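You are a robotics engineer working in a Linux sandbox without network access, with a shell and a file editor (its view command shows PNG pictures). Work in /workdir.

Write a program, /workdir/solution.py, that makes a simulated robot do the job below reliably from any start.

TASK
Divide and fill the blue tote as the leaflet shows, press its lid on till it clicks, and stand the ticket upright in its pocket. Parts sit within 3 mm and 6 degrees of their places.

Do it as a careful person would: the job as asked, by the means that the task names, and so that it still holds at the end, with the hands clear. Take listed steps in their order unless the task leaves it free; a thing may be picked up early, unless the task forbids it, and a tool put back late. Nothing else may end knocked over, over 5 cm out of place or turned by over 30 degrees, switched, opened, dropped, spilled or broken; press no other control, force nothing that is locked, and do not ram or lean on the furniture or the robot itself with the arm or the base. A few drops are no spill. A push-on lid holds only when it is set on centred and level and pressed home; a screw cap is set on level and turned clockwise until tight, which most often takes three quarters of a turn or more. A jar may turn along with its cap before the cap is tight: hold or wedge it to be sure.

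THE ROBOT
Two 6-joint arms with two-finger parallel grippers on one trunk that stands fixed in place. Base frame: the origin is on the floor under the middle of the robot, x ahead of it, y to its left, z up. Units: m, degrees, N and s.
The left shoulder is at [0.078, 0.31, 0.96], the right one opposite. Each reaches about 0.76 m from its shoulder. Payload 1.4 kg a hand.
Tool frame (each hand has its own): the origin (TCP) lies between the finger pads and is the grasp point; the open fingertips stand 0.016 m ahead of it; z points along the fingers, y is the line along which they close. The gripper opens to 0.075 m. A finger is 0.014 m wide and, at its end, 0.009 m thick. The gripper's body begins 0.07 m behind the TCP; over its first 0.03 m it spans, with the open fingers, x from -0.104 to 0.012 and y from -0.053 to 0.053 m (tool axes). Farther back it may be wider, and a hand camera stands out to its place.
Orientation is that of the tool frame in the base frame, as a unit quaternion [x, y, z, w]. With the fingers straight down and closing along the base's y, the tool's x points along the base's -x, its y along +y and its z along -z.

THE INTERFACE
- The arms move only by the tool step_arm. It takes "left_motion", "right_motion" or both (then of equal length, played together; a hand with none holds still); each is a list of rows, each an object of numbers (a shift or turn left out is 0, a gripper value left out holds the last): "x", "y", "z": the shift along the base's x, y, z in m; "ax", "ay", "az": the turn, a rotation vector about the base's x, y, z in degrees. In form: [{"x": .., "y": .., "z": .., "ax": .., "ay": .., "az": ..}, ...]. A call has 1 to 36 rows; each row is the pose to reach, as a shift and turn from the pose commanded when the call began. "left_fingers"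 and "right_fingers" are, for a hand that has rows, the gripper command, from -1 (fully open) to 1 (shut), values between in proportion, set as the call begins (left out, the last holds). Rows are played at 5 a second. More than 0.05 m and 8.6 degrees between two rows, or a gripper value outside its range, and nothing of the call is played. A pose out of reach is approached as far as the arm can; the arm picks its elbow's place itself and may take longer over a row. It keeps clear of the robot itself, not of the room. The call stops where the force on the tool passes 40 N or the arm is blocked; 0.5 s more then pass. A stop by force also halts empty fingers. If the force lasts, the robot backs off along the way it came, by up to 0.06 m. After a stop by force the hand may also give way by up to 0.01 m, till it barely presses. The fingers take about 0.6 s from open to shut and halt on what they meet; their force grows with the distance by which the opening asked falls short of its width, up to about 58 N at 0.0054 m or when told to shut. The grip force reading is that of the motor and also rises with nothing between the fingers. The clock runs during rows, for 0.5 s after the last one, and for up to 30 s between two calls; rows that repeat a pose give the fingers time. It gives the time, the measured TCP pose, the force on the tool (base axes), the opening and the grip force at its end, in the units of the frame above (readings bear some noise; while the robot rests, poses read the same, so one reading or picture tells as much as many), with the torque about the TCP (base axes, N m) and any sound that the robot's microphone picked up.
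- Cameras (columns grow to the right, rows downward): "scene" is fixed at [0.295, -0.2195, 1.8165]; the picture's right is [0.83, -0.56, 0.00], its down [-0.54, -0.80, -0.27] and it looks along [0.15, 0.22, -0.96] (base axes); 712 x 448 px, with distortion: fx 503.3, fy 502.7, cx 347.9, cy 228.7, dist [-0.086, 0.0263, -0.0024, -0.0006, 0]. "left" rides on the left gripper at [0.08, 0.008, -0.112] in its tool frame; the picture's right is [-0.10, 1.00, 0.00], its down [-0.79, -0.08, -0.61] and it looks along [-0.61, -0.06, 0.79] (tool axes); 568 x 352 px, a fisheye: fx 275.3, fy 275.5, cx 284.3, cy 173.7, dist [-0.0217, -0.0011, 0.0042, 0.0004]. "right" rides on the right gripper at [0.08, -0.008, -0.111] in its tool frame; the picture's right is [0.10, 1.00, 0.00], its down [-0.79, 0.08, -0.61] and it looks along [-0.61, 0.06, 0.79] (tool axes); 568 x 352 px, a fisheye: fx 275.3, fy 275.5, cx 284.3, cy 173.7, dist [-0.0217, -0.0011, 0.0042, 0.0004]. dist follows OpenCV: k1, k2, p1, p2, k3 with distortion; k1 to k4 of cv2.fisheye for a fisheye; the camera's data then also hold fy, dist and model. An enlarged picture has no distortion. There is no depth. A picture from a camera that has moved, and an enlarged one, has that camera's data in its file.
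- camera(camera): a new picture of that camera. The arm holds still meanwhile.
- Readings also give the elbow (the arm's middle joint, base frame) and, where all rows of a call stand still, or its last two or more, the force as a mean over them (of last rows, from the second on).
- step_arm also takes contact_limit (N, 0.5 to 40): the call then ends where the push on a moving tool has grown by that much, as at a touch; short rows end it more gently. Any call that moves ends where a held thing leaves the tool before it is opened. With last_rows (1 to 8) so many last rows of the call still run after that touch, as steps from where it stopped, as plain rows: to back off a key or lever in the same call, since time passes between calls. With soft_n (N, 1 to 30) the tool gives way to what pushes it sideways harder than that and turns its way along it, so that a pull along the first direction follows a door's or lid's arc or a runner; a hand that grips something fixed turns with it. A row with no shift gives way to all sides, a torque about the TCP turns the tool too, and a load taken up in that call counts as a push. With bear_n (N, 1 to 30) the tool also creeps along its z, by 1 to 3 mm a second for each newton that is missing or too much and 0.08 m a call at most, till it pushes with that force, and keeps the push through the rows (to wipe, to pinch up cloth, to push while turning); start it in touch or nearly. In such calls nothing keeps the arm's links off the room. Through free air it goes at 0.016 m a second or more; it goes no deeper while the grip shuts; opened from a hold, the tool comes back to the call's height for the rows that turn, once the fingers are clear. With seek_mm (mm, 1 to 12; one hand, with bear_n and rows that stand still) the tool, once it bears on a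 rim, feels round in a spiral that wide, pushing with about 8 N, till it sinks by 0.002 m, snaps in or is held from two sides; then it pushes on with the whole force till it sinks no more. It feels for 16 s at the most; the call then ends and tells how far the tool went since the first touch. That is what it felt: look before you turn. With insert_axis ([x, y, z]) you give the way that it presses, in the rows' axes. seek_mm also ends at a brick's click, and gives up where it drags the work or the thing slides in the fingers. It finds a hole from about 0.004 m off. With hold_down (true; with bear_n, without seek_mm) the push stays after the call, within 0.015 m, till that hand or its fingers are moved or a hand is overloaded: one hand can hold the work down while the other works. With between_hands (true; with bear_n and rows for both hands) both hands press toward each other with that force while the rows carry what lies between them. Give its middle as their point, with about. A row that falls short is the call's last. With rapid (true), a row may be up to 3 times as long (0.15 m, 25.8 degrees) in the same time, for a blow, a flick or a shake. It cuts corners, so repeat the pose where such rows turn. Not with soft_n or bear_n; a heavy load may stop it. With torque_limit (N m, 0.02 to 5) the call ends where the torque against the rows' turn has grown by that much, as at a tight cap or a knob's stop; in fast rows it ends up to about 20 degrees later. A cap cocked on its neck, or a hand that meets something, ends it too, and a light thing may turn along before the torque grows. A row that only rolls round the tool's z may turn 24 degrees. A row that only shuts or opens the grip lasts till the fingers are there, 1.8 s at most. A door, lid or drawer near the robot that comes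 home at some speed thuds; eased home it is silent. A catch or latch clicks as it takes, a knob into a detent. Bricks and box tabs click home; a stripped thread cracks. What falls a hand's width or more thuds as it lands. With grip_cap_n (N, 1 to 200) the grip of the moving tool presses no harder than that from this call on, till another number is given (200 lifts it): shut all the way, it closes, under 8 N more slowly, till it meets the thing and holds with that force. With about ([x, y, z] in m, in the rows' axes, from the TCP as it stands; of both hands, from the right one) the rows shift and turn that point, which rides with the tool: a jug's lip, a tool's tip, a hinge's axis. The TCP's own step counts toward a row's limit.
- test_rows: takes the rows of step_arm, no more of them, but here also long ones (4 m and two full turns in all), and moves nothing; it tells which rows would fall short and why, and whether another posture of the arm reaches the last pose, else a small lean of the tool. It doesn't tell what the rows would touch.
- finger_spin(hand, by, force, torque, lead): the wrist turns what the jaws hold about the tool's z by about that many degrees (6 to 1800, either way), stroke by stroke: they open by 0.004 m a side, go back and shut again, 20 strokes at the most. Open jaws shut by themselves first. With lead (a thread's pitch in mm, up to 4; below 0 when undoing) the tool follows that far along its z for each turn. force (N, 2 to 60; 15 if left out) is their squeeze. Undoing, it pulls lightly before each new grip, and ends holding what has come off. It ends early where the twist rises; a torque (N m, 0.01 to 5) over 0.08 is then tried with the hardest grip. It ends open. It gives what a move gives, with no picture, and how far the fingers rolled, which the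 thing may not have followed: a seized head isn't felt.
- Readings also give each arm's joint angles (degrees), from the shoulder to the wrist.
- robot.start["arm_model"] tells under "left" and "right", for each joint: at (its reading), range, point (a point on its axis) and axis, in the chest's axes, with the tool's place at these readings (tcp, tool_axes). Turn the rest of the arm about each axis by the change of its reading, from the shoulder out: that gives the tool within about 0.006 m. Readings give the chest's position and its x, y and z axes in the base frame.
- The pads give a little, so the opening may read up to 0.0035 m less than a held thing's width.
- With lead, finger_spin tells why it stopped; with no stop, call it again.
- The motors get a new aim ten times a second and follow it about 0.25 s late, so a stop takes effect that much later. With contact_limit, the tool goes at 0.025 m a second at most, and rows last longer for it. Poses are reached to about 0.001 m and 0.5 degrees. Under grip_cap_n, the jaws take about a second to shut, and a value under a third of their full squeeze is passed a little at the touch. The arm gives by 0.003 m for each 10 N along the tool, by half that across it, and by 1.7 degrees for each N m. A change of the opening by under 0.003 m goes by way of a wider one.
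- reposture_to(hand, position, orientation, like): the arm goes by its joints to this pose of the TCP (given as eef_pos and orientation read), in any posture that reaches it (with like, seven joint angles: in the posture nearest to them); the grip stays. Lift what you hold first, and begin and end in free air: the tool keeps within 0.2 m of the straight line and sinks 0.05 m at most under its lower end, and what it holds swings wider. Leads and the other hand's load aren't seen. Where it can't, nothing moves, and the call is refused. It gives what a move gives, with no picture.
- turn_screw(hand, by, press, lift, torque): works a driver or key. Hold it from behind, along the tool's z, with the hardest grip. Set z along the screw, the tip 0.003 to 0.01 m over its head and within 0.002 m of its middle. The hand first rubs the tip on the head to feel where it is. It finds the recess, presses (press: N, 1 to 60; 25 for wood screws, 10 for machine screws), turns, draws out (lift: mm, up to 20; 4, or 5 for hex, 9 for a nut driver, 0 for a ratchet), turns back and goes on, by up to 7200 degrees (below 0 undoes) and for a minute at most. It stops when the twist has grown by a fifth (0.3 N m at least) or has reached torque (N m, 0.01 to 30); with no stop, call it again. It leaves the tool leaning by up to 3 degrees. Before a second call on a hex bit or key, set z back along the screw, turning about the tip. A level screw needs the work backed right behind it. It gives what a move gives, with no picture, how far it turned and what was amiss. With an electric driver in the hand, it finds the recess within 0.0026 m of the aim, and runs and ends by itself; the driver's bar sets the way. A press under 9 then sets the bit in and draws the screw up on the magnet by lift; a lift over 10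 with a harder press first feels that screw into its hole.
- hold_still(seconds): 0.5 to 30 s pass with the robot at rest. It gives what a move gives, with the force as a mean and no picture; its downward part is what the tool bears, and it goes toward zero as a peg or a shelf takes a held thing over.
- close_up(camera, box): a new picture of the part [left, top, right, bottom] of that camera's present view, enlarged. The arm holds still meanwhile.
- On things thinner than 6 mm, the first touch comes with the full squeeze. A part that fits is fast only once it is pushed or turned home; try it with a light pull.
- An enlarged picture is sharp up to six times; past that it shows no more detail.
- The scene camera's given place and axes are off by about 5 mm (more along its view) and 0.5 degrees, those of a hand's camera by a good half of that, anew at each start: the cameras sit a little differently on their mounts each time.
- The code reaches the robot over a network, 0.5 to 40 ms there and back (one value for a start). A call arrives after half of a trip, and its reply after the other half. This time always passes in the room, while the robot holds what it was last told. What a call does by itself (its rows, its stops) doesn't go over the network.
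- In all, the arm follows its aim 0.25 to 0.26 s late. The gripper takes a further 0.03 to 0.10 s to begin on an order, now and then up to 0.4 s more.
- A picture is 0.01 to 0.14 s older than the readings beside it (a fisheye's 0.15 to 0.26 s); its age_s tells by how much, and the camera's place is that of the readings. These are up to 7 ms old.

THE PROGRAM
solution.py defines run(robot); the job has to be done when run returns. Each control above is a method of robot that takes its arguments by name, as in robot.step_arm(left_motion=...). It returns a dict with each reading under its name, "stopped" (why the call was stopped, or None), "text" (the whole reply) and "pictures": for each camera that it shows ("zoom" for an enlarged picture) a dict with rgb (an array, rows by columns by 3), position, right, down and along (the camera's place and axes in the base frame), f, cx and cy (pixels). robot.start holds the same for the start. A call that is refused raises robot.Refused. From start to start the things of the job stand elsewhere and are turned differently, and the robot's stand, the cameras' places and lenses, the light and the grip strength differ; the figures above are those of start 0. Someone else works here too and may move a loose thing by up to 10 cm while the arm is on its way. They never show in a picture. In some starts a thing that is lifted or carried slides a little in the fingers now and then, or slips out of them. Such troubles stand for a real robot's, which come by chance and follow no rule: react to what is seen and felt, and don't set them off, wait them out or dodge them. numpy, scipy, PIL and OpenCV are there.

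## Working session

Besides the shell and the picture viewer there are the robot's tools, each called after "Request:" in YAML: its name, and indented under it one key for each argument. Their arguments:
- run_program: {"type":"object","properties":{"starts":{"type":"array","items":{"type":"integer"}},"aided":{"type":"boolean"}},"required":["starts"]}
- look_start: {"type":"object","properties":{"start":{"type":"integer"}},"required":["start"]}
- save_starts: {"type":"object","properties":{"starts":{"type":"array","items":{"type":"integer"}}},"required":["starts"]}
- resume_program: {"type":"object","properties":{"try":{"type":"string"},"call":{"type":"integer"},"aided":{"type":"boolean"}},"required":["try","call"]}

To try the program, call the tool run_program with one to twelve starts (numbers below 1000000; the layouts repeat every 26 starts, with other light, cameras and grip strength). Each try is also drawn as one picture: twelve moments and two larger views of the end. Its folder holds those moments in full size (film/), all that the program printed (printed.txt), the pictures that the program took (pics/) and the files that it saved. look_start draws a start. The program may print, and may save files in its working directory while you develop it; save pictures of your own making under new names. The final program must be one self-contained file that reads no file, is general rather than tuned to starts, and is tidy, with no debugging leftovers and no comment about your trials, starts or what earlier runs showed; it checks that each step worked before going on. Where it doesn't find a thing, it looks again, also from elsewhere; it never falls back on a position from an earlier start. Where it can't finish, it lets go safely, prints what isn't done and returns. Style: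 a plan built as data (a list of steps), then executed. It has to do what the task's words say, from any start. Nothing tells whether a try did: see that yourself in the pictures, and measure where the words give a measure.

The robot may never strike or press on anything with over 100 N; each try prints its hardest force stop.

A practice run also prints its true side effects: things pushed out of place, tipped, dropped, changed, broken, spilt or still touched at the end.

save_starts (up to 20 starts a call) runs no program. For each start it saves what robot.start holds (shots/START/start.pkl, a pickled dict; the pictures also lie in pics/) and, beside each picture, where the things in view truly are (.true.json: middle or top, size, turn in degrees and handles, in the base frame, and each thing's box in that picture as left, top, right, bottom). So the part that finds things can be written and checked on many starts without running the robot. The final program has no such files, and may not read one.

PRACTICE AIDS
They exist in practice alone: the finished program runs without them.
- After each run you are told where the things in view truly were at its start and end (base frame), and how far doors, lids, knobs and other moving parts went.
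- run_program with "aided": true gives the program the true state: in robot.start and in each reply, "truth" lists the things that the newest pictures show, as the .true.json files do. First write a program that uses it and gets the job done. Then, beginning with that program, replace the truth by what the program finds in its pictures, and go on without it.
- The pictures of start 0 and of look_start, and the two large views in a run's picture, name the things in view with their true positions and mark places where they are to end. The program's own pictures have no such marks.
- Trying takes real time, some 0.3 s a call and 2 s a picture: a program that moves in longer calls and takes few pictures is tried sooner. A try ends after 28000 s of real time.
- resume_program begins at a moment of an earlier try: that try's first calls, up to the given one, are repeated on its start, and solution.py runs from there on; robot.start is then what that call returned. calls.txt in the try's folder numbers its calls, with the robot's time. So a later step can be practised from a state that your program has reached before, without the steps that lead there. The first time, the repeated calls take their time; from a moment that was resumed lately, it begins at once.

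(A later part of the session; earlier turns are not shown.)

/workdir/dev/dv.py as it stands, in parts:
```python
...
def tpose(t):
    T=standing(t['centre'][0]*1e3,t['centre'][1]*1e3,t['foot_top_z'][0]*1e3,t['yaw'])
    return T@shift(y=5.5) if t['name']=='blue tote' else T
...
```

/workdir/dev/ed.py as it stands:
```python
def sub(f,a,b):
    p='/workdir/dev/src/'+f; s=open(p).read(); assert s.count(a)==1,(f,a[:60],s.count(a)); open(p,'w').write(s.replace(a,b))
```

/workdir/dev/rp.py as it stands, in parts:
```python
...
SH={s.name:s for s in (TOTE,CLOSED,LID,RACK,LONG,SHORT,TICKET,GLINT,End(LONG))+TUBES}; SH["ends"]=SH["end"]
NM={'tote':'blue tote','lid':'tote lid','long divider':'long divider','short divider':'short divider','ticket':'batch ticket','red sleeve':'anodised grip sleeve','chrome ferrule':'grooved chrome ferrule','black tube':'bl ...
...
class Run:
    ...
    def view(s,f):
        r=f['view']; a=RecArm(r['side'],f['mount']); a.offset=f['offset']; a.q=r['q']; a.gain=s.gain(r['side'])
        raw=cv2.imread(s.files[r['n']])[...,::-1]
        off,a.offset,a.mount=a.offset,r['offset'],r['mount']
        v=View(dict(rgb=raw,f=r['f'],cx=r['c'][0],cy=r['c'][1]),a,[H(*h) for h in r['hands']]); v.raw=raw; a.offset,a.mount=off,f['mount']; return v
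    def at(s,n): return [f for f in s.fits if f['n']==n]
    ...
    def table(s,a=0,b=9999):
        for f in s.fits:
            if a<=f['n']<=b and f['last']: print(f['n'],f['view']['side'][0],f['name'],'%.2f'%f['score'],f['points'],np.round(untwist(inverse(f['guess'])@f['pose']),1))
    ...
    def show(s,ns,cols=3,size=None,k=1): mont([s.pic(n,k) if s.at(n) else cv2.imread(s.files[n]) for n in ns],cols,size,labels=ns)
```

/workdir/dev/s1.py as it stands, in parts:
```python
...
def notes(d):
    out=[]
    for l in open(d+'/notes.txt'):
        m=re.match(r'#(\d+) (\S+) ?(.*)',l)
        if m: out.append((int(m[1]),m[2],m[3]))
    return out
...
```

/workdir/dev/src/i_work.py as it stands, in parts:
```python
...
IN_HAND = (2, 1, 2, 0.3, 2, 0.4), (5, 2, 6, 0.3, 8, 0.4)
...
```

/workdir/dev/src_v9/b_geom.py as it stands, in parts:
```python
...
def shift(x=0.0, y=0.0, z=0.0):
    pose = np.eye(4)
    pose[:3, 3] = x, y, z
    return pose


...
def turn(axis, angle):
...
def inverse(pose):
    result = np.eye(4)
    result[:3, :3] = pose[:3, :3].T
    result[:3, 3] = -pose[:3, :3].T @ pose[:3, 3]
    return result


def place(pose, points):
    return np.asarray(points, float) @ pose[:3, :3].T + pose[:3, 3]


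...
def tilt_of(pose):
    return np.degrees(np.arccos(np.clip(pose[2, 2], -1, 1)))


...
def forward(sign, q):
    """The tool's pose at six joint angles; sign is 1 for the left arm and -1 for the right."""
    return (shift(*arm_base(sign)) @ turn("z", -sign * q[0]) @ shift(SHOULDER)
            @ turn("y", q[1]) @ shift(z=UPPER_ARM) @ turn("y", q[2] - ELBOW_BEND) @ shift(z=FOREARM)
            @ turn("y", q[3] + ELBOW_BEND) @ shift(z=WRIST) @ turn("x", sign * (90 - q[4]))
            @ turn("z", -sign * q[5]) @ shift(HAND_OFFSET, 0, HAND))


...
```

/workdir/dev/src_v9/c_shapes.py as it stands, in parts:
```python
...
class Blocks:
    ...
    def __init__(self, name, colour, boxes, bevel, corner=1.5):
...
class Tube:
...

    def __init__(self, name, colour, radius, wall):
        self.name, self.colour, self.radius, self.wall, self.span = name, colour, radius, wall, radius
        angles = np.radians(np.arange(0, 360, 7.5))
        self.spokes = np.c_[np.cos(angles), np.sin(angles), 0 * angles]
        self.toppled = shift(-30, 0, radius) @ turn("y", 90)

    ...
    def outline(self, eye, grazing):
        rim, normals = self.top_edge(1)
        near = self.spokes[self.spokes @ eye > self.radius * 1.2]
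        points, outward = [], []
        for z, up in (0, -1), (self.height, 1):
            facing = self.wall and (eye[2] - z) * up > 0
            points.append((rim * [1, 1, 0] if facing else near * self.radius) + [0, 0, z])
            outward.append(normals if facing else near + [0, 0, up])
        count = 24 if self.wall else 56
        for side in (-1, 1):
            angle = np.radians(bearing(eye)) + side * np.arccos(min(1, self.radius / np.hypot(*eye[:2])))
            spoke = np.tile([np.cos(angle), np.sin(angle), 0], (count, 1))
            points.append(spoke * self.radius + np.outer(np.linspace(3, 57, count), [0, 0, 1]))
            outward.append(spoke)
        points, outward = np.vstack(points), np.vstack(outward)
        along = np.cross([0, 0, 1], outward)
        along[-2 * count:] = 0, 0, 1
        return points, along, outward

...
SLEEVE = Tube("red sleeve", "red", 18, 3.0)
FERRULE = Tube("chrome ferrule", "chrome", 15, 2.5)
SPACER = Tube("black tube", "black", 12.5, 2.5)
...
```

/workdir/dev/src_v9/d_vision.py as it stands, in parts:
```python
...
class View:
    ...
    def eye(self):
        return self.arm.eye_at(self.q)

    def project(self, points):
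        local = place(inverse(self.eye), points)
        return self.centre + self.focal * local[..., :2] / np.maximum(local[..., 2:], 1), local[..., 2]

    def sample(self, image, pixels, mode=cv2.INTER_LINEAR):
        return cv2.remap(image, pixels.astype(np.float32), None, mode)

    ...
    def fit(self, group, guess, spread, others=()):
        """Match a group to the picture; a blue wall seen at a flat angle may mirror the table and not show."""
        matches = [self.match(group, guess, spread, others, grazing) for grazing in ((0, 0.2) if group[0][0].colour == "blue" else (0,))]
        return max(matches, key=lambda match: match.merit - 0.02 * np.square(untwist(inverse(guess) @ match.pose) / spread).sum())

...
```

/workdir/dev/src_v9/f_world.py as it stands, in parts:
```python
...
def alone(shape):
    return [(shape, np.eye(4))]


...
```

View /tmp/m.png

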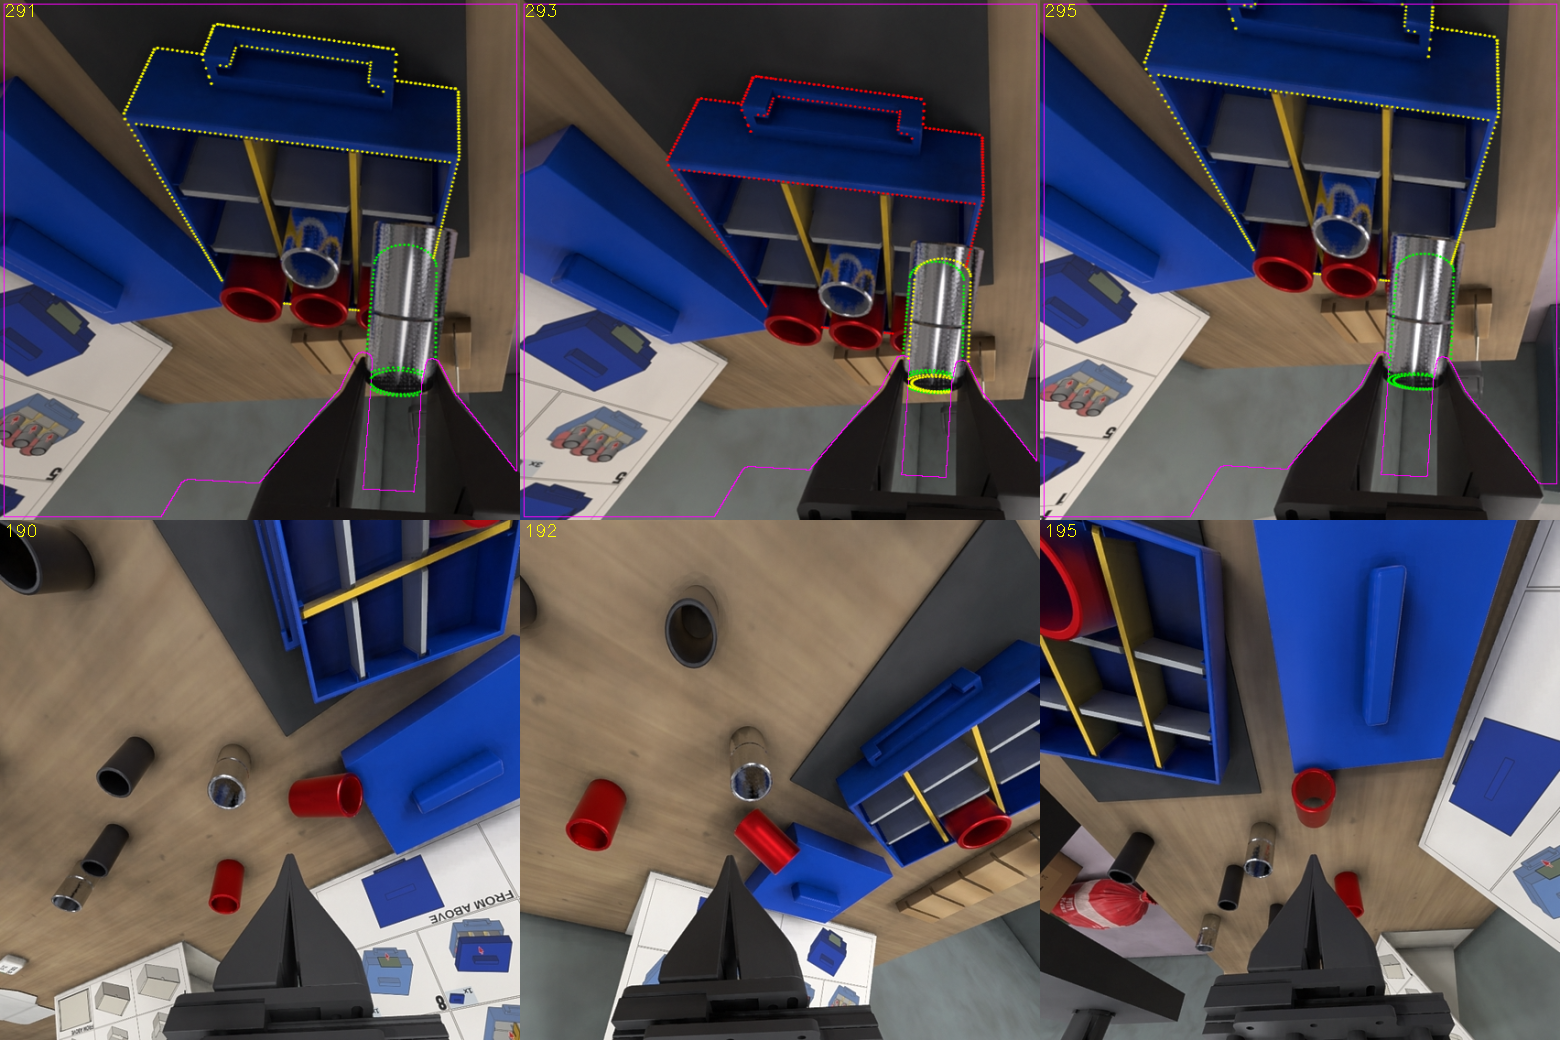

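```bash
cd /workdir/dev; sed -n '/^#26[0-9]/,/^#278/p' ../runs/041_start204/notes.txt | grep -v miss | cut -c1-130 | tail -9; cat > t64.py <<'E'
import glob,re,numpy as np
num=lambda s:[float(x) for x in re.findall(r'-?\d+\.?\d*',s)]
rows=[]; unseen=[]
for f in sorted(glob.glob('/workdir/runs/0[34][01567]*/notes.txt')):
    cur=[]; kind=None
    for l in open(f):
        if 'TAKE' in l: kind=l.split()[2:6]
        if 'hover' in l and cur:
            if kind[0] in('red','chrome','black'): rows.append((f[14:-10],l.split()[0],kind,'retry',cur))
            cur=[]
        if ' lower ' in l: cur.append(num(l.split('[')[1])[:3])
        if 'PLACED' in l:
            if kind[0] in('red','chrome','black') and cur: rows.append((f[14:-10],l.split()[0],kind,'seen' if 'True' in l else 'unseen',cur))
            cur=[]
ok=[max(np.hypot(*np.array(r[4])[:,:2].T)) for r in rows if r[3]=='seen']
print(len(ok),np.percentile(ok,[50,90,97,99,100]).round(1))
for r in rows:
    c=np.array(r[4]); s=np.hypot(*c[:,:2].T)
    if r[3]!='seen' or s.max()>5.5: print(r[0],r[1],' '.join(r[2]),r[3],'stray',s.round().astype(int),'z',c[:,2].round().astype(int))
E
python3 t64.py | cut -c1-170; python3 - <<'E'
from rp import *
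R=Run('041_start204'); ns=sorted({f['n'] for f in R.fits if 268<f['n']<278}); R.table(268,278)
for n in ns: print(n,[(np.round(np.array(t['centre'])*1e3).astype(int).tolist(),t['tilt']) for t in R.at(n)[0]['view']['truth'] if 'chrome' in t['name']])
R.show(ns[-3:],3,520)
E
```

```text
#264 hover chrome ferrule [-3.8  2.7 -1.1 -0.3  0.2  0. ]
#266 hover chrome ferrule [-1.  -0.2  1.3  0.   0.  -0.2]
#267 down [-1.2  0.9  1.  -0.   0.   0.1]
#268 width 29.5
#271 hover tote [-2.5  3.5 -9.7  0.2  1.1 -0.6]
#273 hover tote [ 3.  -2.  -0.8 -0.1 -0.6  0.1]
#275 hover tote [ 0.1 -1.3  0.6  0.   0.  -0.2]
#277 hover tote [-1.2  0.2 -0.  -0.  -0.1 -0.1]
#278 lower 44.0 [ 6.6 -1.  46.8 -0.5 -1.3 -0. ] [-4.5, -5.8, -0.2]
235 [2.4 3.8 4.3 5.4 6.8]
030_start61 #372 chrome ferrule left 22 seen stray [0 2 2 2 6 3 3 4] z [42 34 33 27 20  7  2  1]
030_start61 #521 black tube right 46 seen stray [1 1 1 2 2 2 2 4 5 7 7] z [39 38 36 30 19  9  3  3  3  2  1]
036_start140 #343 chrome ferrule right 22 retry stray [3 3 7 7 8] z [30 41 39 39 37]
041_start203 #250 red sleeve right 58 retry stray [ 2  2  2  6 13] z [39 40 41 38 38]
041_start204 #291 chrome ferrule right 34 retry stray [ 7 14 18 21 27 28 29 30 30 30 30] z [47 42 40 37 31 29 25 24 24 24 24]
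041_start204 #314 chrome ferrule right 34 unseen stray [ 2  0  0  1  3  6  9 12 12 13] z [34 35 33 31 23 16  7  2  1  0]
041_start205 #241 chrome ferrule left 22 seen stray [2 2 2 1 5 6 1] z [42 37 32 27 19 12  4]
271 r chrome ferrule 0.38 109 [ 3.1  1.2  1.4 -0.  -0.9  0. ]
271 r tote 0.78 452 [-0.9  2.9  1.3  0.4  0.4  0.3]
273 r chrome ferrule 0.31 110 [-0.5  0.2 -2.4  0.  -1.9  0. ]
273 r chrome ferrule 0.42 118 [ -2.6   0.1 -12.3   0.    0.8  -0. ]
273 r tote 0.78 492 [ 0.5  0.2 -0.4 -0.1 -0.2 -0.2]
275 r chrome ferrule 0.37 117 [ 0.1 -0.1  1.6  0.  -0.1 -0. ]
275 r tote 0.79 491 [ 0.5 -0.1  0.7  0.1 -0.  -0.1]
277 r chrome ferrule 0.39 116 [-1.2 -0.1  0.1  0.  -0.  -0. ]
277 r tote 0.78 483 [-0.7 -0.2 -0.7 -0.   0.2  0.1]
271 [([478, 165, 777], 0), ([425, 164, 820], 4), ([671, -171, 770], 0)]
273 [([478, 165, 777], 0), ([436, 172, 814], 5), ([671, -171, 770], 0)]
275 [([478, 165, 777], 0), ([434, 169, 815], 8), ([671, -171, 770], 0)]
277 [([478, 165, 777], 0), ([432, 168, 815], 10), ([671, -171, 770], 0)]
```

View /tmp/m.png

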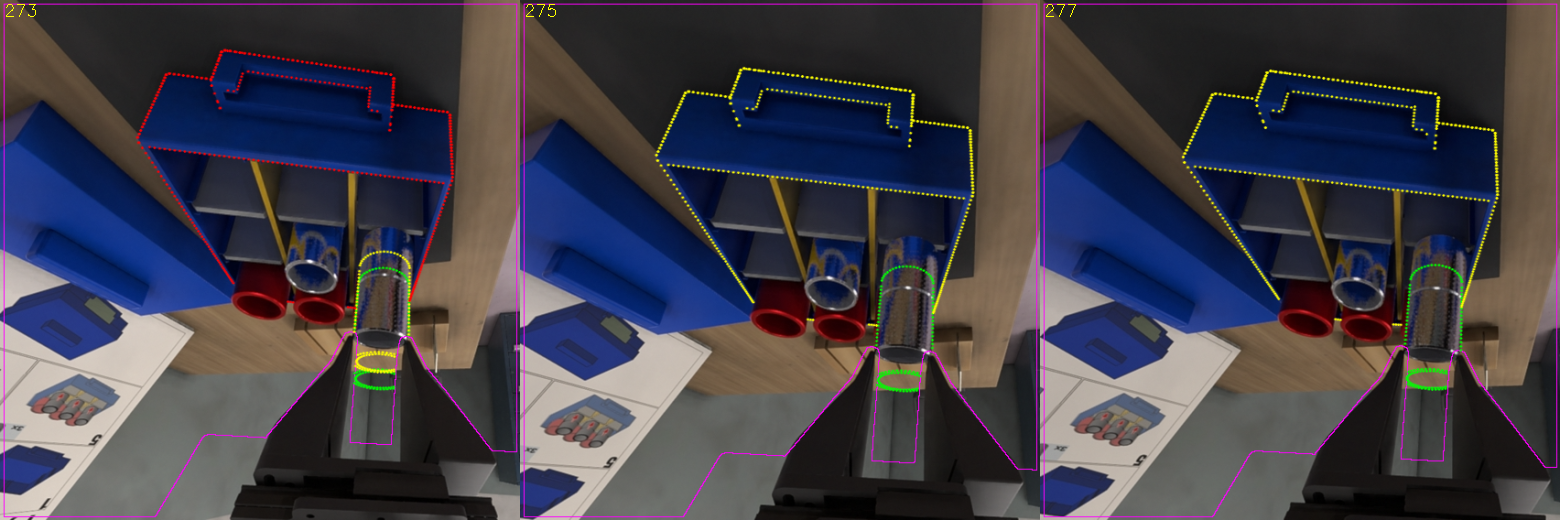

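```bash
cd /workdir/dev; cat > t65.py <<'E'
from rp import *
import sys,time
rec=[]
for run in sys.argv[2:]:
    R=Run(run); last=-99
    for n in sorted({f['n'] for f in R.fits}):
        F={}
        for f in R.at(n): F.setdefault(f['name'],f)
        for nm in 'red sleeve','chrome ferrule','black tube':
            if nm in F and 'tote' in F and F[nm]['last'] and tuple(F[nm]['spread'])[:3]==(2,1,2):
                d,t=F[nm],F['tote']; tr=d['view']['truth']; hand=forward(1 if d['view']['side']=='left' else -1,d['view']['q']+d['offset']); S=SH[nm]
                T=tpose([x for x in tr if x['name']=='blue tote'][0]); Ds=[x for x in tr if x['name']==NM[nm] and x['centre'][2]>0.8]
                if not Ds: continue
                D=max(Ds,key=lambda x:x['centre'][2]); c=place(t['pose']@inverse(T),np.array(D['centre'])*1e3)
                v=R.view(d); out=[]; t0=time.time()
                for s,p in [(0,0)]+[(s,p) for s in (0,8,16,24) for p in (0,-20,20,-40,40) if s or p]:
                    g=d['guess']@shift(z=50)@turn('y',p)@shift(z=-50-s)
                    m=v.fit(alone(S),g,(3,1,3,0.3,6,0.4) if s or p else IN_HAND[0],d['O'])
                    out.append((s,p,m.score,m.points,*(inverse(d['guess'])[:3,:3]@(place(m.pose,[0,0,30])-c)),tilt_of(m.pose)-D['tilt']))
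                rec.append((run,n,nm,np.array(out),time.time()-t0))
pickle.dump(rec,open(sys.argv[1],'wb'))
E
(python3 t65.py /tmp/a.pkl 041_start204 041_start203 041_start200 040_start22 &  python3 t65.py /tmp/b.pkl 041_start205 041_start201 040_start25 041_start9; wait); cat > t66.py <<'E'
import pickle,numpy as np
np.set_printoptions(suppress=True,linewidth=200,precision=2)
rec=pickle.load(open('/tmp/a.pkl','rb'))+pickle.load(open('/tmp/b.pkl','rb')); print(len(rec),np.mean([r[4] for r in rec]))
for nm in 'red sleeve','chrome ferrule','black tube':
    Q=[]
    for run,n,k,o,_ in rec:
        if k!=nm: continue
        mer=o[:,2]*o[:,3]/(o[:,3]+100); e=np.linalg.norm(o[:,4:7],axis=1); good=e<5; b=mer.argmax()
        Q.append((o[0,2],mer[0],mer[~good].max(initial=0)))
        if not good[0] or not good[b]: print(run[4:],n,k[0],'first %.2f/%.2f err %.0f'%(o[0,2],mer[0],e[0]),'| best %.2f/%.2f err %.0f'%(o[b,2],mer[b],e[b]),o[b,:2],'| best good %.2f'%mer[good].max(initial=0))
    print(nm,len(Q),np.percentile(Q,[5,50,95],axis=0).T.ravel())
E
python3 t66.py
```

```text
227 1.7355372233537851
red sleeve 75 [0.5  0.59 0.95 0.25 0.3  0.36 0.14 0.17 0.21]
start204 271 c first 0.38/0.20 err 24 | best 0.48/0.29 err 4 [24.  0.] | best good 0.29
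start204 273 c first 0.31/0.16 err 23 | best 0.48/0.28 err 7 [24.  0.] | best good 0.22
start204 275 c first 0.37/0.20 err 14 | best 0.56/0.32 err 6 [8. 0.] | best good 0.23
start204 277 c first 0.39/0.21 err 13 | best 0.50/0.28 err 8 [16.  0.] | best good 0.23
start204 291 c first 0.39/0.21 err 20 | best 0.59/0.26 err 21 [16. 20.] | best good 0.23
start204 293 c first 0.34/0.18 err 21 | best 0.47/0.26 err 16 [ 8. 20.] | best good 0.00
start204 295 c first 0.43/0.24 err 19 | best 0.48/0.30 err 33 [24. 20.] | best good 0.28
start204 297 c first 0.42/0.23 err 20 | best 0.82/0.50 err 12 [ 8. 40.] | best good 0.00
start204 299 c first 0.42/0.23 err 20 | best 0.73/0.31 err 2 [ 8. 40.] | best good 0.31
start204 301 c first 0.40/0.22 err 19 | best 0.75/0.46 err 14 [16. 40.] | best good 0.00
start204 330 c first 0.68/0.35 err 1 | best 0.73/0.44 err 36 [24. 40.] | best good 0.35
start203 310 c first 0.52/0.28 err 1 | best 0.53/0.29 err 10 [  0. -40.] | best good 0.28
start22 327 c first 0.59/0.30 err 1 | best 0.64/0.38 err 23 [16. 40.] | best good 0.30
start22 329 c first 0.65/0.33 err 1 | best 0.81/0.46 err 18 [ 8. 40.] | best good 0.33
start22 331 c first 0.61/0.30 err 1 | best 0.78/0.45 err 22 [16. 40.] | best good 0.30
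start22 372 c first 0.69/0.26 err 1 | best 0.72/0.42 err 26 [16. 40.] | best good 0.39
start22 374 c first 0.67/0.25 err 1 | best 0.79/0.46 err 23 [ 8. 40.] | best good 0.26
start22 376 c first 0.73/0.27 err 1 | best 0.74/0.45 err 38 [24. 40.] | best good 0.30
start22 378 c first 0.69/0.26 err 1 | best 0.70/0.41 err 27 [16. 40.] | best good 0.40
start22 380 c first 0.81/0.30 err 1 | best 0.73/0.43 err 23 [ 8. 40.] | best good 0.42
start205 251 c first 0.54/0.28 err 1 | best 0.53/0.29 err 15 [  8. -40.] | best good 0.28
start205 276 c first 0.60/0.31 err 1 | best 0.72/0.42 err 13 [ 8. 40.] | best good 0.31
start9 237 c first 0.75/0.39 err 1 | best 0.73/0.43 err 19 [16. 40.] | best good 0.40
start9 241 c first 0.73/0.38 err 2 | best 0.75/0.44 err 12 [ 0. 40.] | best good 0.41
chrome ferrule 75 [0.38 0.65 0.75 0.21 0.32 0.37 0.23 0.29 0.45]
start204 395 b first 0.21/0.10 err 15 | best 0.52/0.30 err 4 [ 0. 40.] | best good 0.30
start22 460 b first 0.61/0.31 err 2 | best 0.63/0.33 err 7 [8. 0.] | best good 0.31
start22 464 b first 0.71/0.35 err 3 | best 0.72/0.38 err 9 [8. 0.] | best good 0.35
start201 390 b first 0.55/0.29 err 5 | best 0.55/0.29 err 6 [8. 0.] | best good 0.29
black tube 77 [0.5  0.61 0.73 0.26 0.31 0.37 0.16 0.19 0.26]
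```

```bash
cd /workdir/dev; python3 - <<'E'
from rp import *
R=Run('041_start204'); f=R.at(321)[0]; v=R.view(f); e=place(inverse(f['pose']),v.eye[:3,3]); d=e[:2]/np.hypot(*e[:2])
zs=np.arange(24,38,0.5); P=place(f['pose'],[[*(15*d),z] for z in zs]); print(np.c_[zs,v.sample(v.rgb,v.project(P)[0][None])[0].mean(1)].T.round(0))
from ed import sub
sub('c_shapes.py','''    def __init__(self, name, colour, radius, wall):
        self.name, self.colour, self.radius, self.wall, self.span = name, colour, radius, wall, radius
''','''    def __init__(self, name, colour, radius, wall, grooves=()):
        self.name, self.colour, self.radius, self.wall, self.span, self.grooves = name, colour, radius, wall, radius, grooves
''')
sub('c_shapes.py','''        points, outward = [], []
        for z, up in (0, -1), (self.height, 1):
''','''        points = [near * self.radius + [0, 0, z] for z in self.grooves]
        outward = [near + [0, 0, 1] for _ in self.grooves]
        for z, up in (0, -1), (self.height, 1):
''')
sub('c_shapes.py','"chrome", 15, 2.5)','"chrome", 15, 2.5, (29.3, 30.7))')
E
sed -i "s/for nm in 'red sleeve','chrome ferrule','black tube':/for nm in ('chrome ferrule',):/" t65.py t66.py
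(python3 t65.py /tmp/a.pkl 041_start204 041_start203 041_start200 040_start22 &  python3 t65.py /tmp/b.pkl 041_start205 041_start201 040_start25 041_start9; wait); python3 t66.py
```

```text
[[24. 24. 25. 26. 26. 26. 27. 28. 28. 28. 29. 30. 30. 30. 31. 32. 32. 32. 33. 34. 34. 34. 35. 36. 36. 36. 37. 38.]
 [58. 58. 58. 58. 58. 59. 59. 59. 58. 59. 59. 61. 56. 55. 50. 59. 60. 60. 61. 60. 61. 61. 62. 61. 61. 61. 62. 61.]]
75 2.0610151227315265
start204 271 c first 0.34/0.20 err 24 | best 0.49/0.32 err 3 [16.  0.] | best good 0.32
start204 273 c first 0.31/0.18 err 28 | best 0.45/0.29 err 5 [24.  0.] | best good 0.23
start204 275 c first 0.35/0.22 err 14 | best 0.51/0.33 err 4 [8. 0.] | best good 0.33
start204 277 c first 0.35/0.22 err 13 | best 0.51/0.33 err 6 [16.  0.] | best good 0.31
start204 291 c first 0.28/0.18 err 21 | best 0.58/0.32 err 4 [ 8. 40.] | best good 0.32
start204 293 c first 0.33/0.20 err 20 | best 0.62/0.34 err 3 [ 8. 40.] | best good 0.34
start204 295 c first 0.39/0.25 err 19 | best 0.63/0.34 err 3 [ 8. 40.] | best good 0.34
start204 297 c first 0.35/0.22 err 21 | best 0.68/0.46 err 13 [16. 40.] | best good 0.32
start204 299 c first 0.37/0.23 err 21 | best 0.60/0.32 err 4 [ 0. 40.] | best good 0.32
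start204 301 c first 0.34/0.22 err 21 | best 0.67/0.45 err 14 [16. 40.] | best good 0.31
start204 330 c first 0.59/0.34 err 1 | best 0.60/0.40 err 35 [24. 40.] | best good 0.36
start22 327 c first 0.64/0.37 err 1 | best 0.57/0.38 err 24 [24. 40.] | best good 0.37
start22 329 c first 0.67/0.39 err 1 | best 0.69/0.44 err 18 [ 8. 40.] | best good 0.39
start22 331 c first 0.65/0.37 err 1 | best 0.63/0.41 err 24 [16. 40.] | best good 0.38
start22 372 c first 0.66/0.33 err 1 | best 0.62/0.40 err 26 [16. 40.] | best good 0.33
start22 380 c first 0.75/0.38 err 1 | best 0.65/0.42 err 24 [16. 40.] | best good 0.38
start205 276 c first 0.57/0.34 err 1 | best 0.60/0.39 err 14 [ 0. 40.] | best good 0.34
chrome ferrule 75 [0.34 0.63 0.73 0.21 0.36 0.42 0.24 0.31 0.41]
```

```bash
cd /workdir/dev; wc -l src/*; cat build.sh; cat src/a_head.py src/b_geom.py src/c_shapes.py
```

```text
   14 src/a_head.py
   93 src/b_geom.py
  176 src/c_shapes.py
  262 src/d_vision.py
  170 src/e_arm.py
   77 src/f_world.py
  149 src/g_scene.py
   97 src/h_plan.py
  314 src/i_work.py
  246 src/j_job.py
   38 src/k_run.py
 1636 total
cd /workdir; if [ -z "$1" ]; then cat dev/src/[a-y]_*.py > solution.py; else cat dev/src/[a-y]_*.py dev/devtail.py dev/$1 > solution.py; fi; python3 -c "import ast;ast.parse(open('solution.py').read())"; wc -l solution.py
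"""Divide and fill the blue tote, press its lid on and stand the ticket in its pocket.

Lengths are in millimetres and angles in degrees; poses are 4x4 matrices.
"""
import contextlib
import functools
import itertools

import cv2
import numpy as np
from scipy.optimize import least_squares
from scipy.spatial.transform import Rotation


# ---------------------------------------------------------------- poses and kinematics

def shift(x=0.0, y=0.0, z=0.0):
    pose = np.eye(4)
    pose[:3, 3] = x, y, z
    return pose


def twist(vector):
    """The pose of a shift and a rotation vector."""
    pose = shift(*vector[:3])
    pose[:3, :3] = cv2.Rodrigues(np.radians(np.array(vector[3:], float)))[0]
    return pose


def untwist(pose):
    return np.r_[pose[:3, 3], Rotation.from_matrix(pose[:3, :3]).as_rotvec(degrees=True)]


def turn(axis, angle):
    i, j = {"x": (1, 2), "y": (2, 0), "z": (0, 1)}[axis]
    pose = np.eye(4)
    pose[i, i] = pose[j, j] = np.cos(np.radians(angle))
    pose[j, i] = np.sin(np.radians(angle))
    pose[i, j] = -pose[j, i]
    return pose


def inverse(pose):
    result = np.eye(4)
    result[:3, :3] = pose[:3, :3].T
    result[:3, 3] = -pose[:3, :3].T @ pose[:3, 3]
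    return result


def place(pose, points):
    return np.asarray(points, float) @ pose[:3, :3].T + pose[:3, 3]


def bearing(vector):
    return np.degrees(np.arctan2(vector[1], vector[0]))


def wrap(angle):
    return (angle + 180) % 360 - 180


def tilt_of(pose):
    return np.degrees(np.arccos(np.clip(pose[2, 2], -1, 1)))


def standing(x, y, z, yaw=0.0):
    return shift(x, y, z) @ turn("z", yaw)


def pointing(heading, tilt=0.0, lean=0.0):
    """Fingers down, the camera looking along `heading`; `tilt` raises the fingers that way."""
    return turn("z", heading) @ turn("y", -tilt) @ turn("x", lean) @ turn("y", 180)


UPPER_ARM, FOREARM, ELBOW_BEND, WRIST, HAND, HAND_OFFSET, SHOULDER = 264, 252.24, 13.76, 74, 166, 44.6, 20
JOINT_LOW = np.array([-148, -15, 34, -88, 2, -113])
JOINT_HIGH = np.array([72, 118, 150, 87, 178, 113])


def arm_base(sign):
    return np.array([60.0, 300.0 * sign, 960.0])


def forward(sign, q):
    """The tool's pose at six joint angles; sign is 1 for the left arm and -1 for the right."""
    return (shift(*arm_base(sign)) @ turn("z", -sign * q[0]) @ shift(SHOULDER)
            @ turn("y", q[1]) @ shift(z=UPPER_ARM) @ turn("y", q[2] - ELBOW_BEND) @ shift(z=FOREARM)
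            @ turn("y", q[3] + ELBOW_BEND) @ shift(z=WRIST) @ turn("x", sign * (90 - q[4]))
            @ turn("z", -sign * q[5]) @ shift(HAND_OFFSET, 0, HAND))


def backward(sign, pose):
    """The joint angles for a pose; the elbow is straight where the pose is too far away."""
    wrist = place(pose, [-HAND_OFFSET, 0, -HAND]) - arm_base(sign)
    swing = bearing(wrist)
    hand = turn("z", -swing) @ pose
    pitch = np.degrees(np.arctan2(hand[0, 2], hand[2, 2])) % 360
    yaw = -np.degrees(np.arcsin(np.clip(hand[1, 2], -1, 1)))
    roll = bearing((turn("x", -yaw) @ turn("y", -pitch) @ hand)[:, 0])
    out = np.hypot(*wrist[:2]) - SHOULDER - WRIST * np.sin(np.radians(pitch))
    up = wrist[2] - WRIST * np.cos(np.radians(pitch))
    bend = np.arccos(np.clip((out**2 + up**2 - UPPER_ARM**2 - FOREARM**2) / (2 * UPPER_ARM * FOREARM), -1, 1))
    lift = np.degrees(np.arctan2(out, up) - np.arctan2(FOREARM * np.sin(bend), UPPER_ARM + FOREARM * np.cos(bend)))
    elbow = np.degrees(bend) + ELBOW_BEND
    return np.array([-sign * swing, lift, elbow, pitch - lift - elbow, 90 - sign * yaw, -sign * roll])


# ---------------------------------------------------------------- the things' shapes

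TABLE, MAT = 740.0, 743.0


class Blocks:
    """A body of boxes (x0, x1, y0, y1, z0, z1) with rounded edges; the first box holds its top face."""

    def __init__(self, name, colour, boxes, bevel, corner=1.5):
        self.name, self.colour, self.bevel = name, colour, bevel
        boxes = np.array(boxes, float)
        self.low, self.high = boxes[:, 0::2], boxes[:, 1::2]
        self.height, self.span = self.high[0, 2], np.hypot(*abs(boxes[:, :4]).max(0).reshape(2, 2).max(1))
        samples = []
        for low, high in zip(self.low, self.high):
            for axis, side1, side2 in itertools.product(range(3), (-1, 1), (-1, 1)):
                along, normal1, normal2 = np.roll(np.eye(3), -axis, 0) * [[1], [side1], [side2]]
                middle = (low + high + (high - low) * (normal1 + normal2)) / 2
                half = (high - low)[axis] / 2 - corner
                for step in np.linspace(-half, half, max(0, int(half) + 1)):
                    point = middle + along * step
                    beside = point + 0.1 * np.array([normal1 + normal2, normal1 - normal2, normal2 - normal1])
                    if self.distance(beside).min() > 0:
                        samples.append([point, along, normal1, normal2])
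        self.edges = np.array(samples).transpose(1, 0, 2)

    def distance(self, points):
        outside = np.maximum(self.low[..., None] - points.T, points.T - self.high[..., None])
        return (np.linalg.norm(np.maximum(outside, 0), axis=1) + np.minimum(outside.max(1), 0)).min(0)

    def hides(self, eye, points):
        ray = (eye - points)[:, None] + 1e-9
        near, far = (self.low - points[:, None]) / ray, (self.high - points[:, None]) / ray
        enter, leave = np.minimum(near, far).max(2), np.maximum(near, far).min(2)
        return ((leave > np.maximum(enter, 0)) & (enter < 1)).any(1)

    def outline(self, eye, grazing):
        """Points of the contour as seen from `eye`, with its direction and its outward direction.

        A face doesn't count where the sine of the angle at which it is seen is under `grazing`.
        """
        points, along, normal1, normal2 = self.edges
        sight = eye - points
        outward = np.cross(along, sight)
        outward *= (np.sign((outward * (normal1 + normal2)).sum(1)) / np.linalg.norm(outward, axis=1))[:, None]
        least = grazing * np.linalg.norm(sight, axis=1)
        keep = ((sight * normal1).sum(1) > least) != ((sight * normal2).sum(1) > least)
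        keep[keep] = ~self.hides(eye, (points + 0.2 * (normal1 + normal2))[keep])
        return (points + self.bevel * (outward - normal1 - normal2))[keep], along[keep], outward[keep]

    def top_edge(self, every=5):
        """Points on the edge of the top face, with their outward directions."""
        points, along, normal1, normal2 = self.edges
        keep = (points[:, 2] == self.height) & (normal1[:, 2] + normal2[:, 2] > 0) & (along[:, 2] == 0)
        return points[keep][::every], (normal1 + normal2)[keep][::every] * [1, 1, 0]


class Comb(Blocks):
    """A slotted block, known by the edges of its top face alone."""

    def outline(self, eye, grazing):
        points, outward = self.top_edge(2)
        return points, np.cross([0, 0, 1], outward), outward


class Tube:
    """An open tube that stands on its origin; one without a wall is known by its flanks alone."""
    height = 60.0

    def __init__(self, name, colour, radius, wall, grooves=()):
        self.name, self.colour, self.radius, self.wall, self.span, self.grooves = name, colour, radius, wall, radius, grooves
        angles = np.radians(np.arange(0, 360, 7.5))
        self.spokes = np.c_[np.cos(angles), np.sin(angles), 0 * angles]
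        self.toppled = shift(-30, 0, radius) @ turn("y", 90)

    def distance(self, points):
        outside = np.array([np.hypot(*points[:, :2].T) - self.radius, abs(points[:, 2] - 30) - 30])
        return np.hypot(*np.maximum(outside, 0)) + np.minimum(outside.max(0), 0)

    def hides(self, eye, points):
        ray = eye - points
        ends = np.sort((np.array([[0.0], [self.height]]) - points[:, 2]) / (ray[:, 2] + 1e-9), axis=0).clip(0, 1)
        nearest = (-(points * ray)[:, :2].sum(1) / ((ray[:, :2] ** 2).sum(1) + 1e-9)).clip(*ends)
        return (ends[1] > ends[0]) & (np.hypot(*(points + ray * nearest[:, None])[:, :2].T) < self.radius)

    def outline(self, eye, grazing):
        rim, normals = self.top_edge(1)
        near = self.spokes[self.spokes @ eye > self.radius * 1.2]
        points = [near * self.radius + [0, 0, z] for z in self.grooves]
        outward = [near + [0, 0, 1] for _ in self.grooves]
        for z, up in (0, -1), (self.height, 1):
            facing = self.wall and (eye[2] - z) * up > 0
            points.append((rim * [1, 1, 0] if facing else near * self.radius) + [0, 0, z])
            outward.append(normals if facing else near + [0, 0, up])
        count = 24 if self.wall else 56
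        for side in (-1, 1):
            angle = np.radians(bearing(eye)) + side * np.arccos(min(1, self.radius / np.hypot(*eye[:2])))
            spoke = np.tile([np.cos(angle), np.sin(angle), 0], (count, 1))
            points.append(spoke * self.radius + np.outer(np.linspace(3, 57, count), [0, 0, 1]))
            outward.append(spoke)
        points, outward = np.vstack(points), np.vstack(outward)
        along = np.cross([0, 0, 1], outward)
        along[-2 * count:] = 0, 0, 1
        return points, along, outward

    def top_edge(self, every=2):
        spokes = self.spokes[::every]
        points = np.vstack([spokes * self.radius, spokes * (self.radius - self.wall)])
        return points + [0, 0, self.height], np.vstack([spokes, -spokes])


class End:
    """The chamfers at the near end of a divider that is seen edge-on."""

    def __init__(self, divider):
        self.name, self.colour, self.half = "end", divider.colour, divider.high[:, 0].max()

    def outline(self, eye, grazing):
        marks = (self.half - 2, 0, 38), (self.half, 0, 36), (self.half, 0, 2)
        points = np.repeat(marks, (5, 16, 16 * (abs(eye[0]) > self.half + 4)), 0) * [np.sign(eye[0]), 1, 1]
        return points, np.tile([0, 1, 0], (len(points), 1)), np.sign(points * [1, 0, 0])


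def slotted(name, colour, half, slots, low, high):
    """A divider, 3 thick and 38 high, with two slots from `low` to `high`."""
    ends = [-half] + [slot + side for slot in slots for side in (-1.85, 1.85)] + [half]
    tabs = [(x0, x1, -1.5, 1.5, 0, 38) for x0, x1 in zip(ends[::2], ends[1::2])]
    spine = (-half, half, -1.5, 1.5) + ((high, 38) if high < 38 else (0, low))
    return Blocks(name, colour, tabs + [spine], 0.5, 2.5)


POCKET = [(-37, 37, -62.5, -57.5, 0, 22), (-37, -33, -68, -57.5, 0, 22), (33, 37, -68, -57.5, 0, 22),
          (-37, -27, -68, -65.5, 0, 22), (27, 37, -68, -65.5, 0, 22), (-37, 37, -68, -65.5, 0, 8),
          (-37, 37, -68, -57.5, 0, 4)]
TOTE = Blocks("tote", "blue", [(-66, 66, -57.5, -54.5, 0, 44), (-66, 66, 54.5, 57.5, 0, 44), (-66, -63, -57.5, 57.5, 0, 44),
                               (63, 66, -57.5, 57.5, 0, 44), (-66, 66, -57.5, 57.5, 0, 4)] + POCKET, 0.85)
LID = Blocks("lid", "blue", [(-69.5, 69.5, -61, 61, 0, 32.2), (-32, 32, -6, 6, 32.2, 54)], 1.2)
CLOSED = Blocks("closed tote", "blue", [(-69.5, 69.5, -61, 61, 38, 70.2), (-32, 32, -6, 6, 70.2, 92),
                                        (-66, 66, -57.5, 57.5, 0, 38)] + POCKET, 1.1)
FILLED = Blocks("filled tote", "blue", [(-76, 76, -68, 68, 0, 64)], 0)
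LONG = slotted("long divider", "grey", 62.5, (-21.5, 21.5), 19, 38)
SHORT = slotted("short divider", "yellow", 54, (-24, 13), 0, 19)
TICKET = Blocks("ticket", "paper", [(-32, 32, -0.5, 0.5, 0, 44)], 0.1)
TEETH = [-92] + [slot + side for slot in range(-76, 77, 38) for side in (-1.6, 1.6)] + [92]
RACK = Comb("rack", "wood", [(-40, 40, y0, y1, -6, 11.5) for y0, y1 in zip(TEETH[::2], TEETH[1::2])], 0)
SLEEVE = Tube("red sleeve", "red", 18, 3.0)
FERRULE = Tube("chrome ferrule", "chrome", 15, 2.5, (29.3, 30.7))
SPACER = Tube("black tube", "black", 12.5, 2.5)
GLINT = Tube("glint", "steel", 11, 0)


def appearance(shape, pose):
    """A toppled ferrule mirrors the table in its flanks, and shows as a slimmer, grey tube along its top."""
    return (GLINT, shift(*4 * pose[2, :3])) if shape is FERRULE and tilt_of(pose) > 45 else (shape, np.eye(4))


def hand_pieces(width, tip=0):
    """The corners of the hand's convex pieces in the tool frame, with fingers at least `tip` thick."""
    sections = [(16, -6, 2), (-10, -35, 6.5), (-25, -55, 12), (-62, -104, 25)]
    pieces = []
    for side, pair in itertools.product((-1, 1), zip(sections, sections[1:])):
        pieces.append([(x, side * (width / 2 + y), z) for z, back, thick in pair
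                       for x in (6, back) for y in (0, max(thick, tip))])
    pieces.append([(x, y, z) for z in (-62, -100) for x in (12, -104) for y in (-53, 53)])
    return np.array(pieces, float)


@functools.cache
def hand_points(width):
    """Points all over the hand and its camera, in the tool frame."""
    camera = [(x, y, z) for x, z in ((93, -104), (109, -124), (73, -121), (90, -140)) for y in (-26, 26)]
    ramps = [np.linspace([1, 0], [0, 1], count) for count in (6, 7, 3)]
    weights = np.einsum("ai,bj,ck->abcijk", *ramps).reshape(-1, 8)
    return np.vstack([weights @ piece for piece in list(hand_pieces(width, 9)) + [camera]])
```

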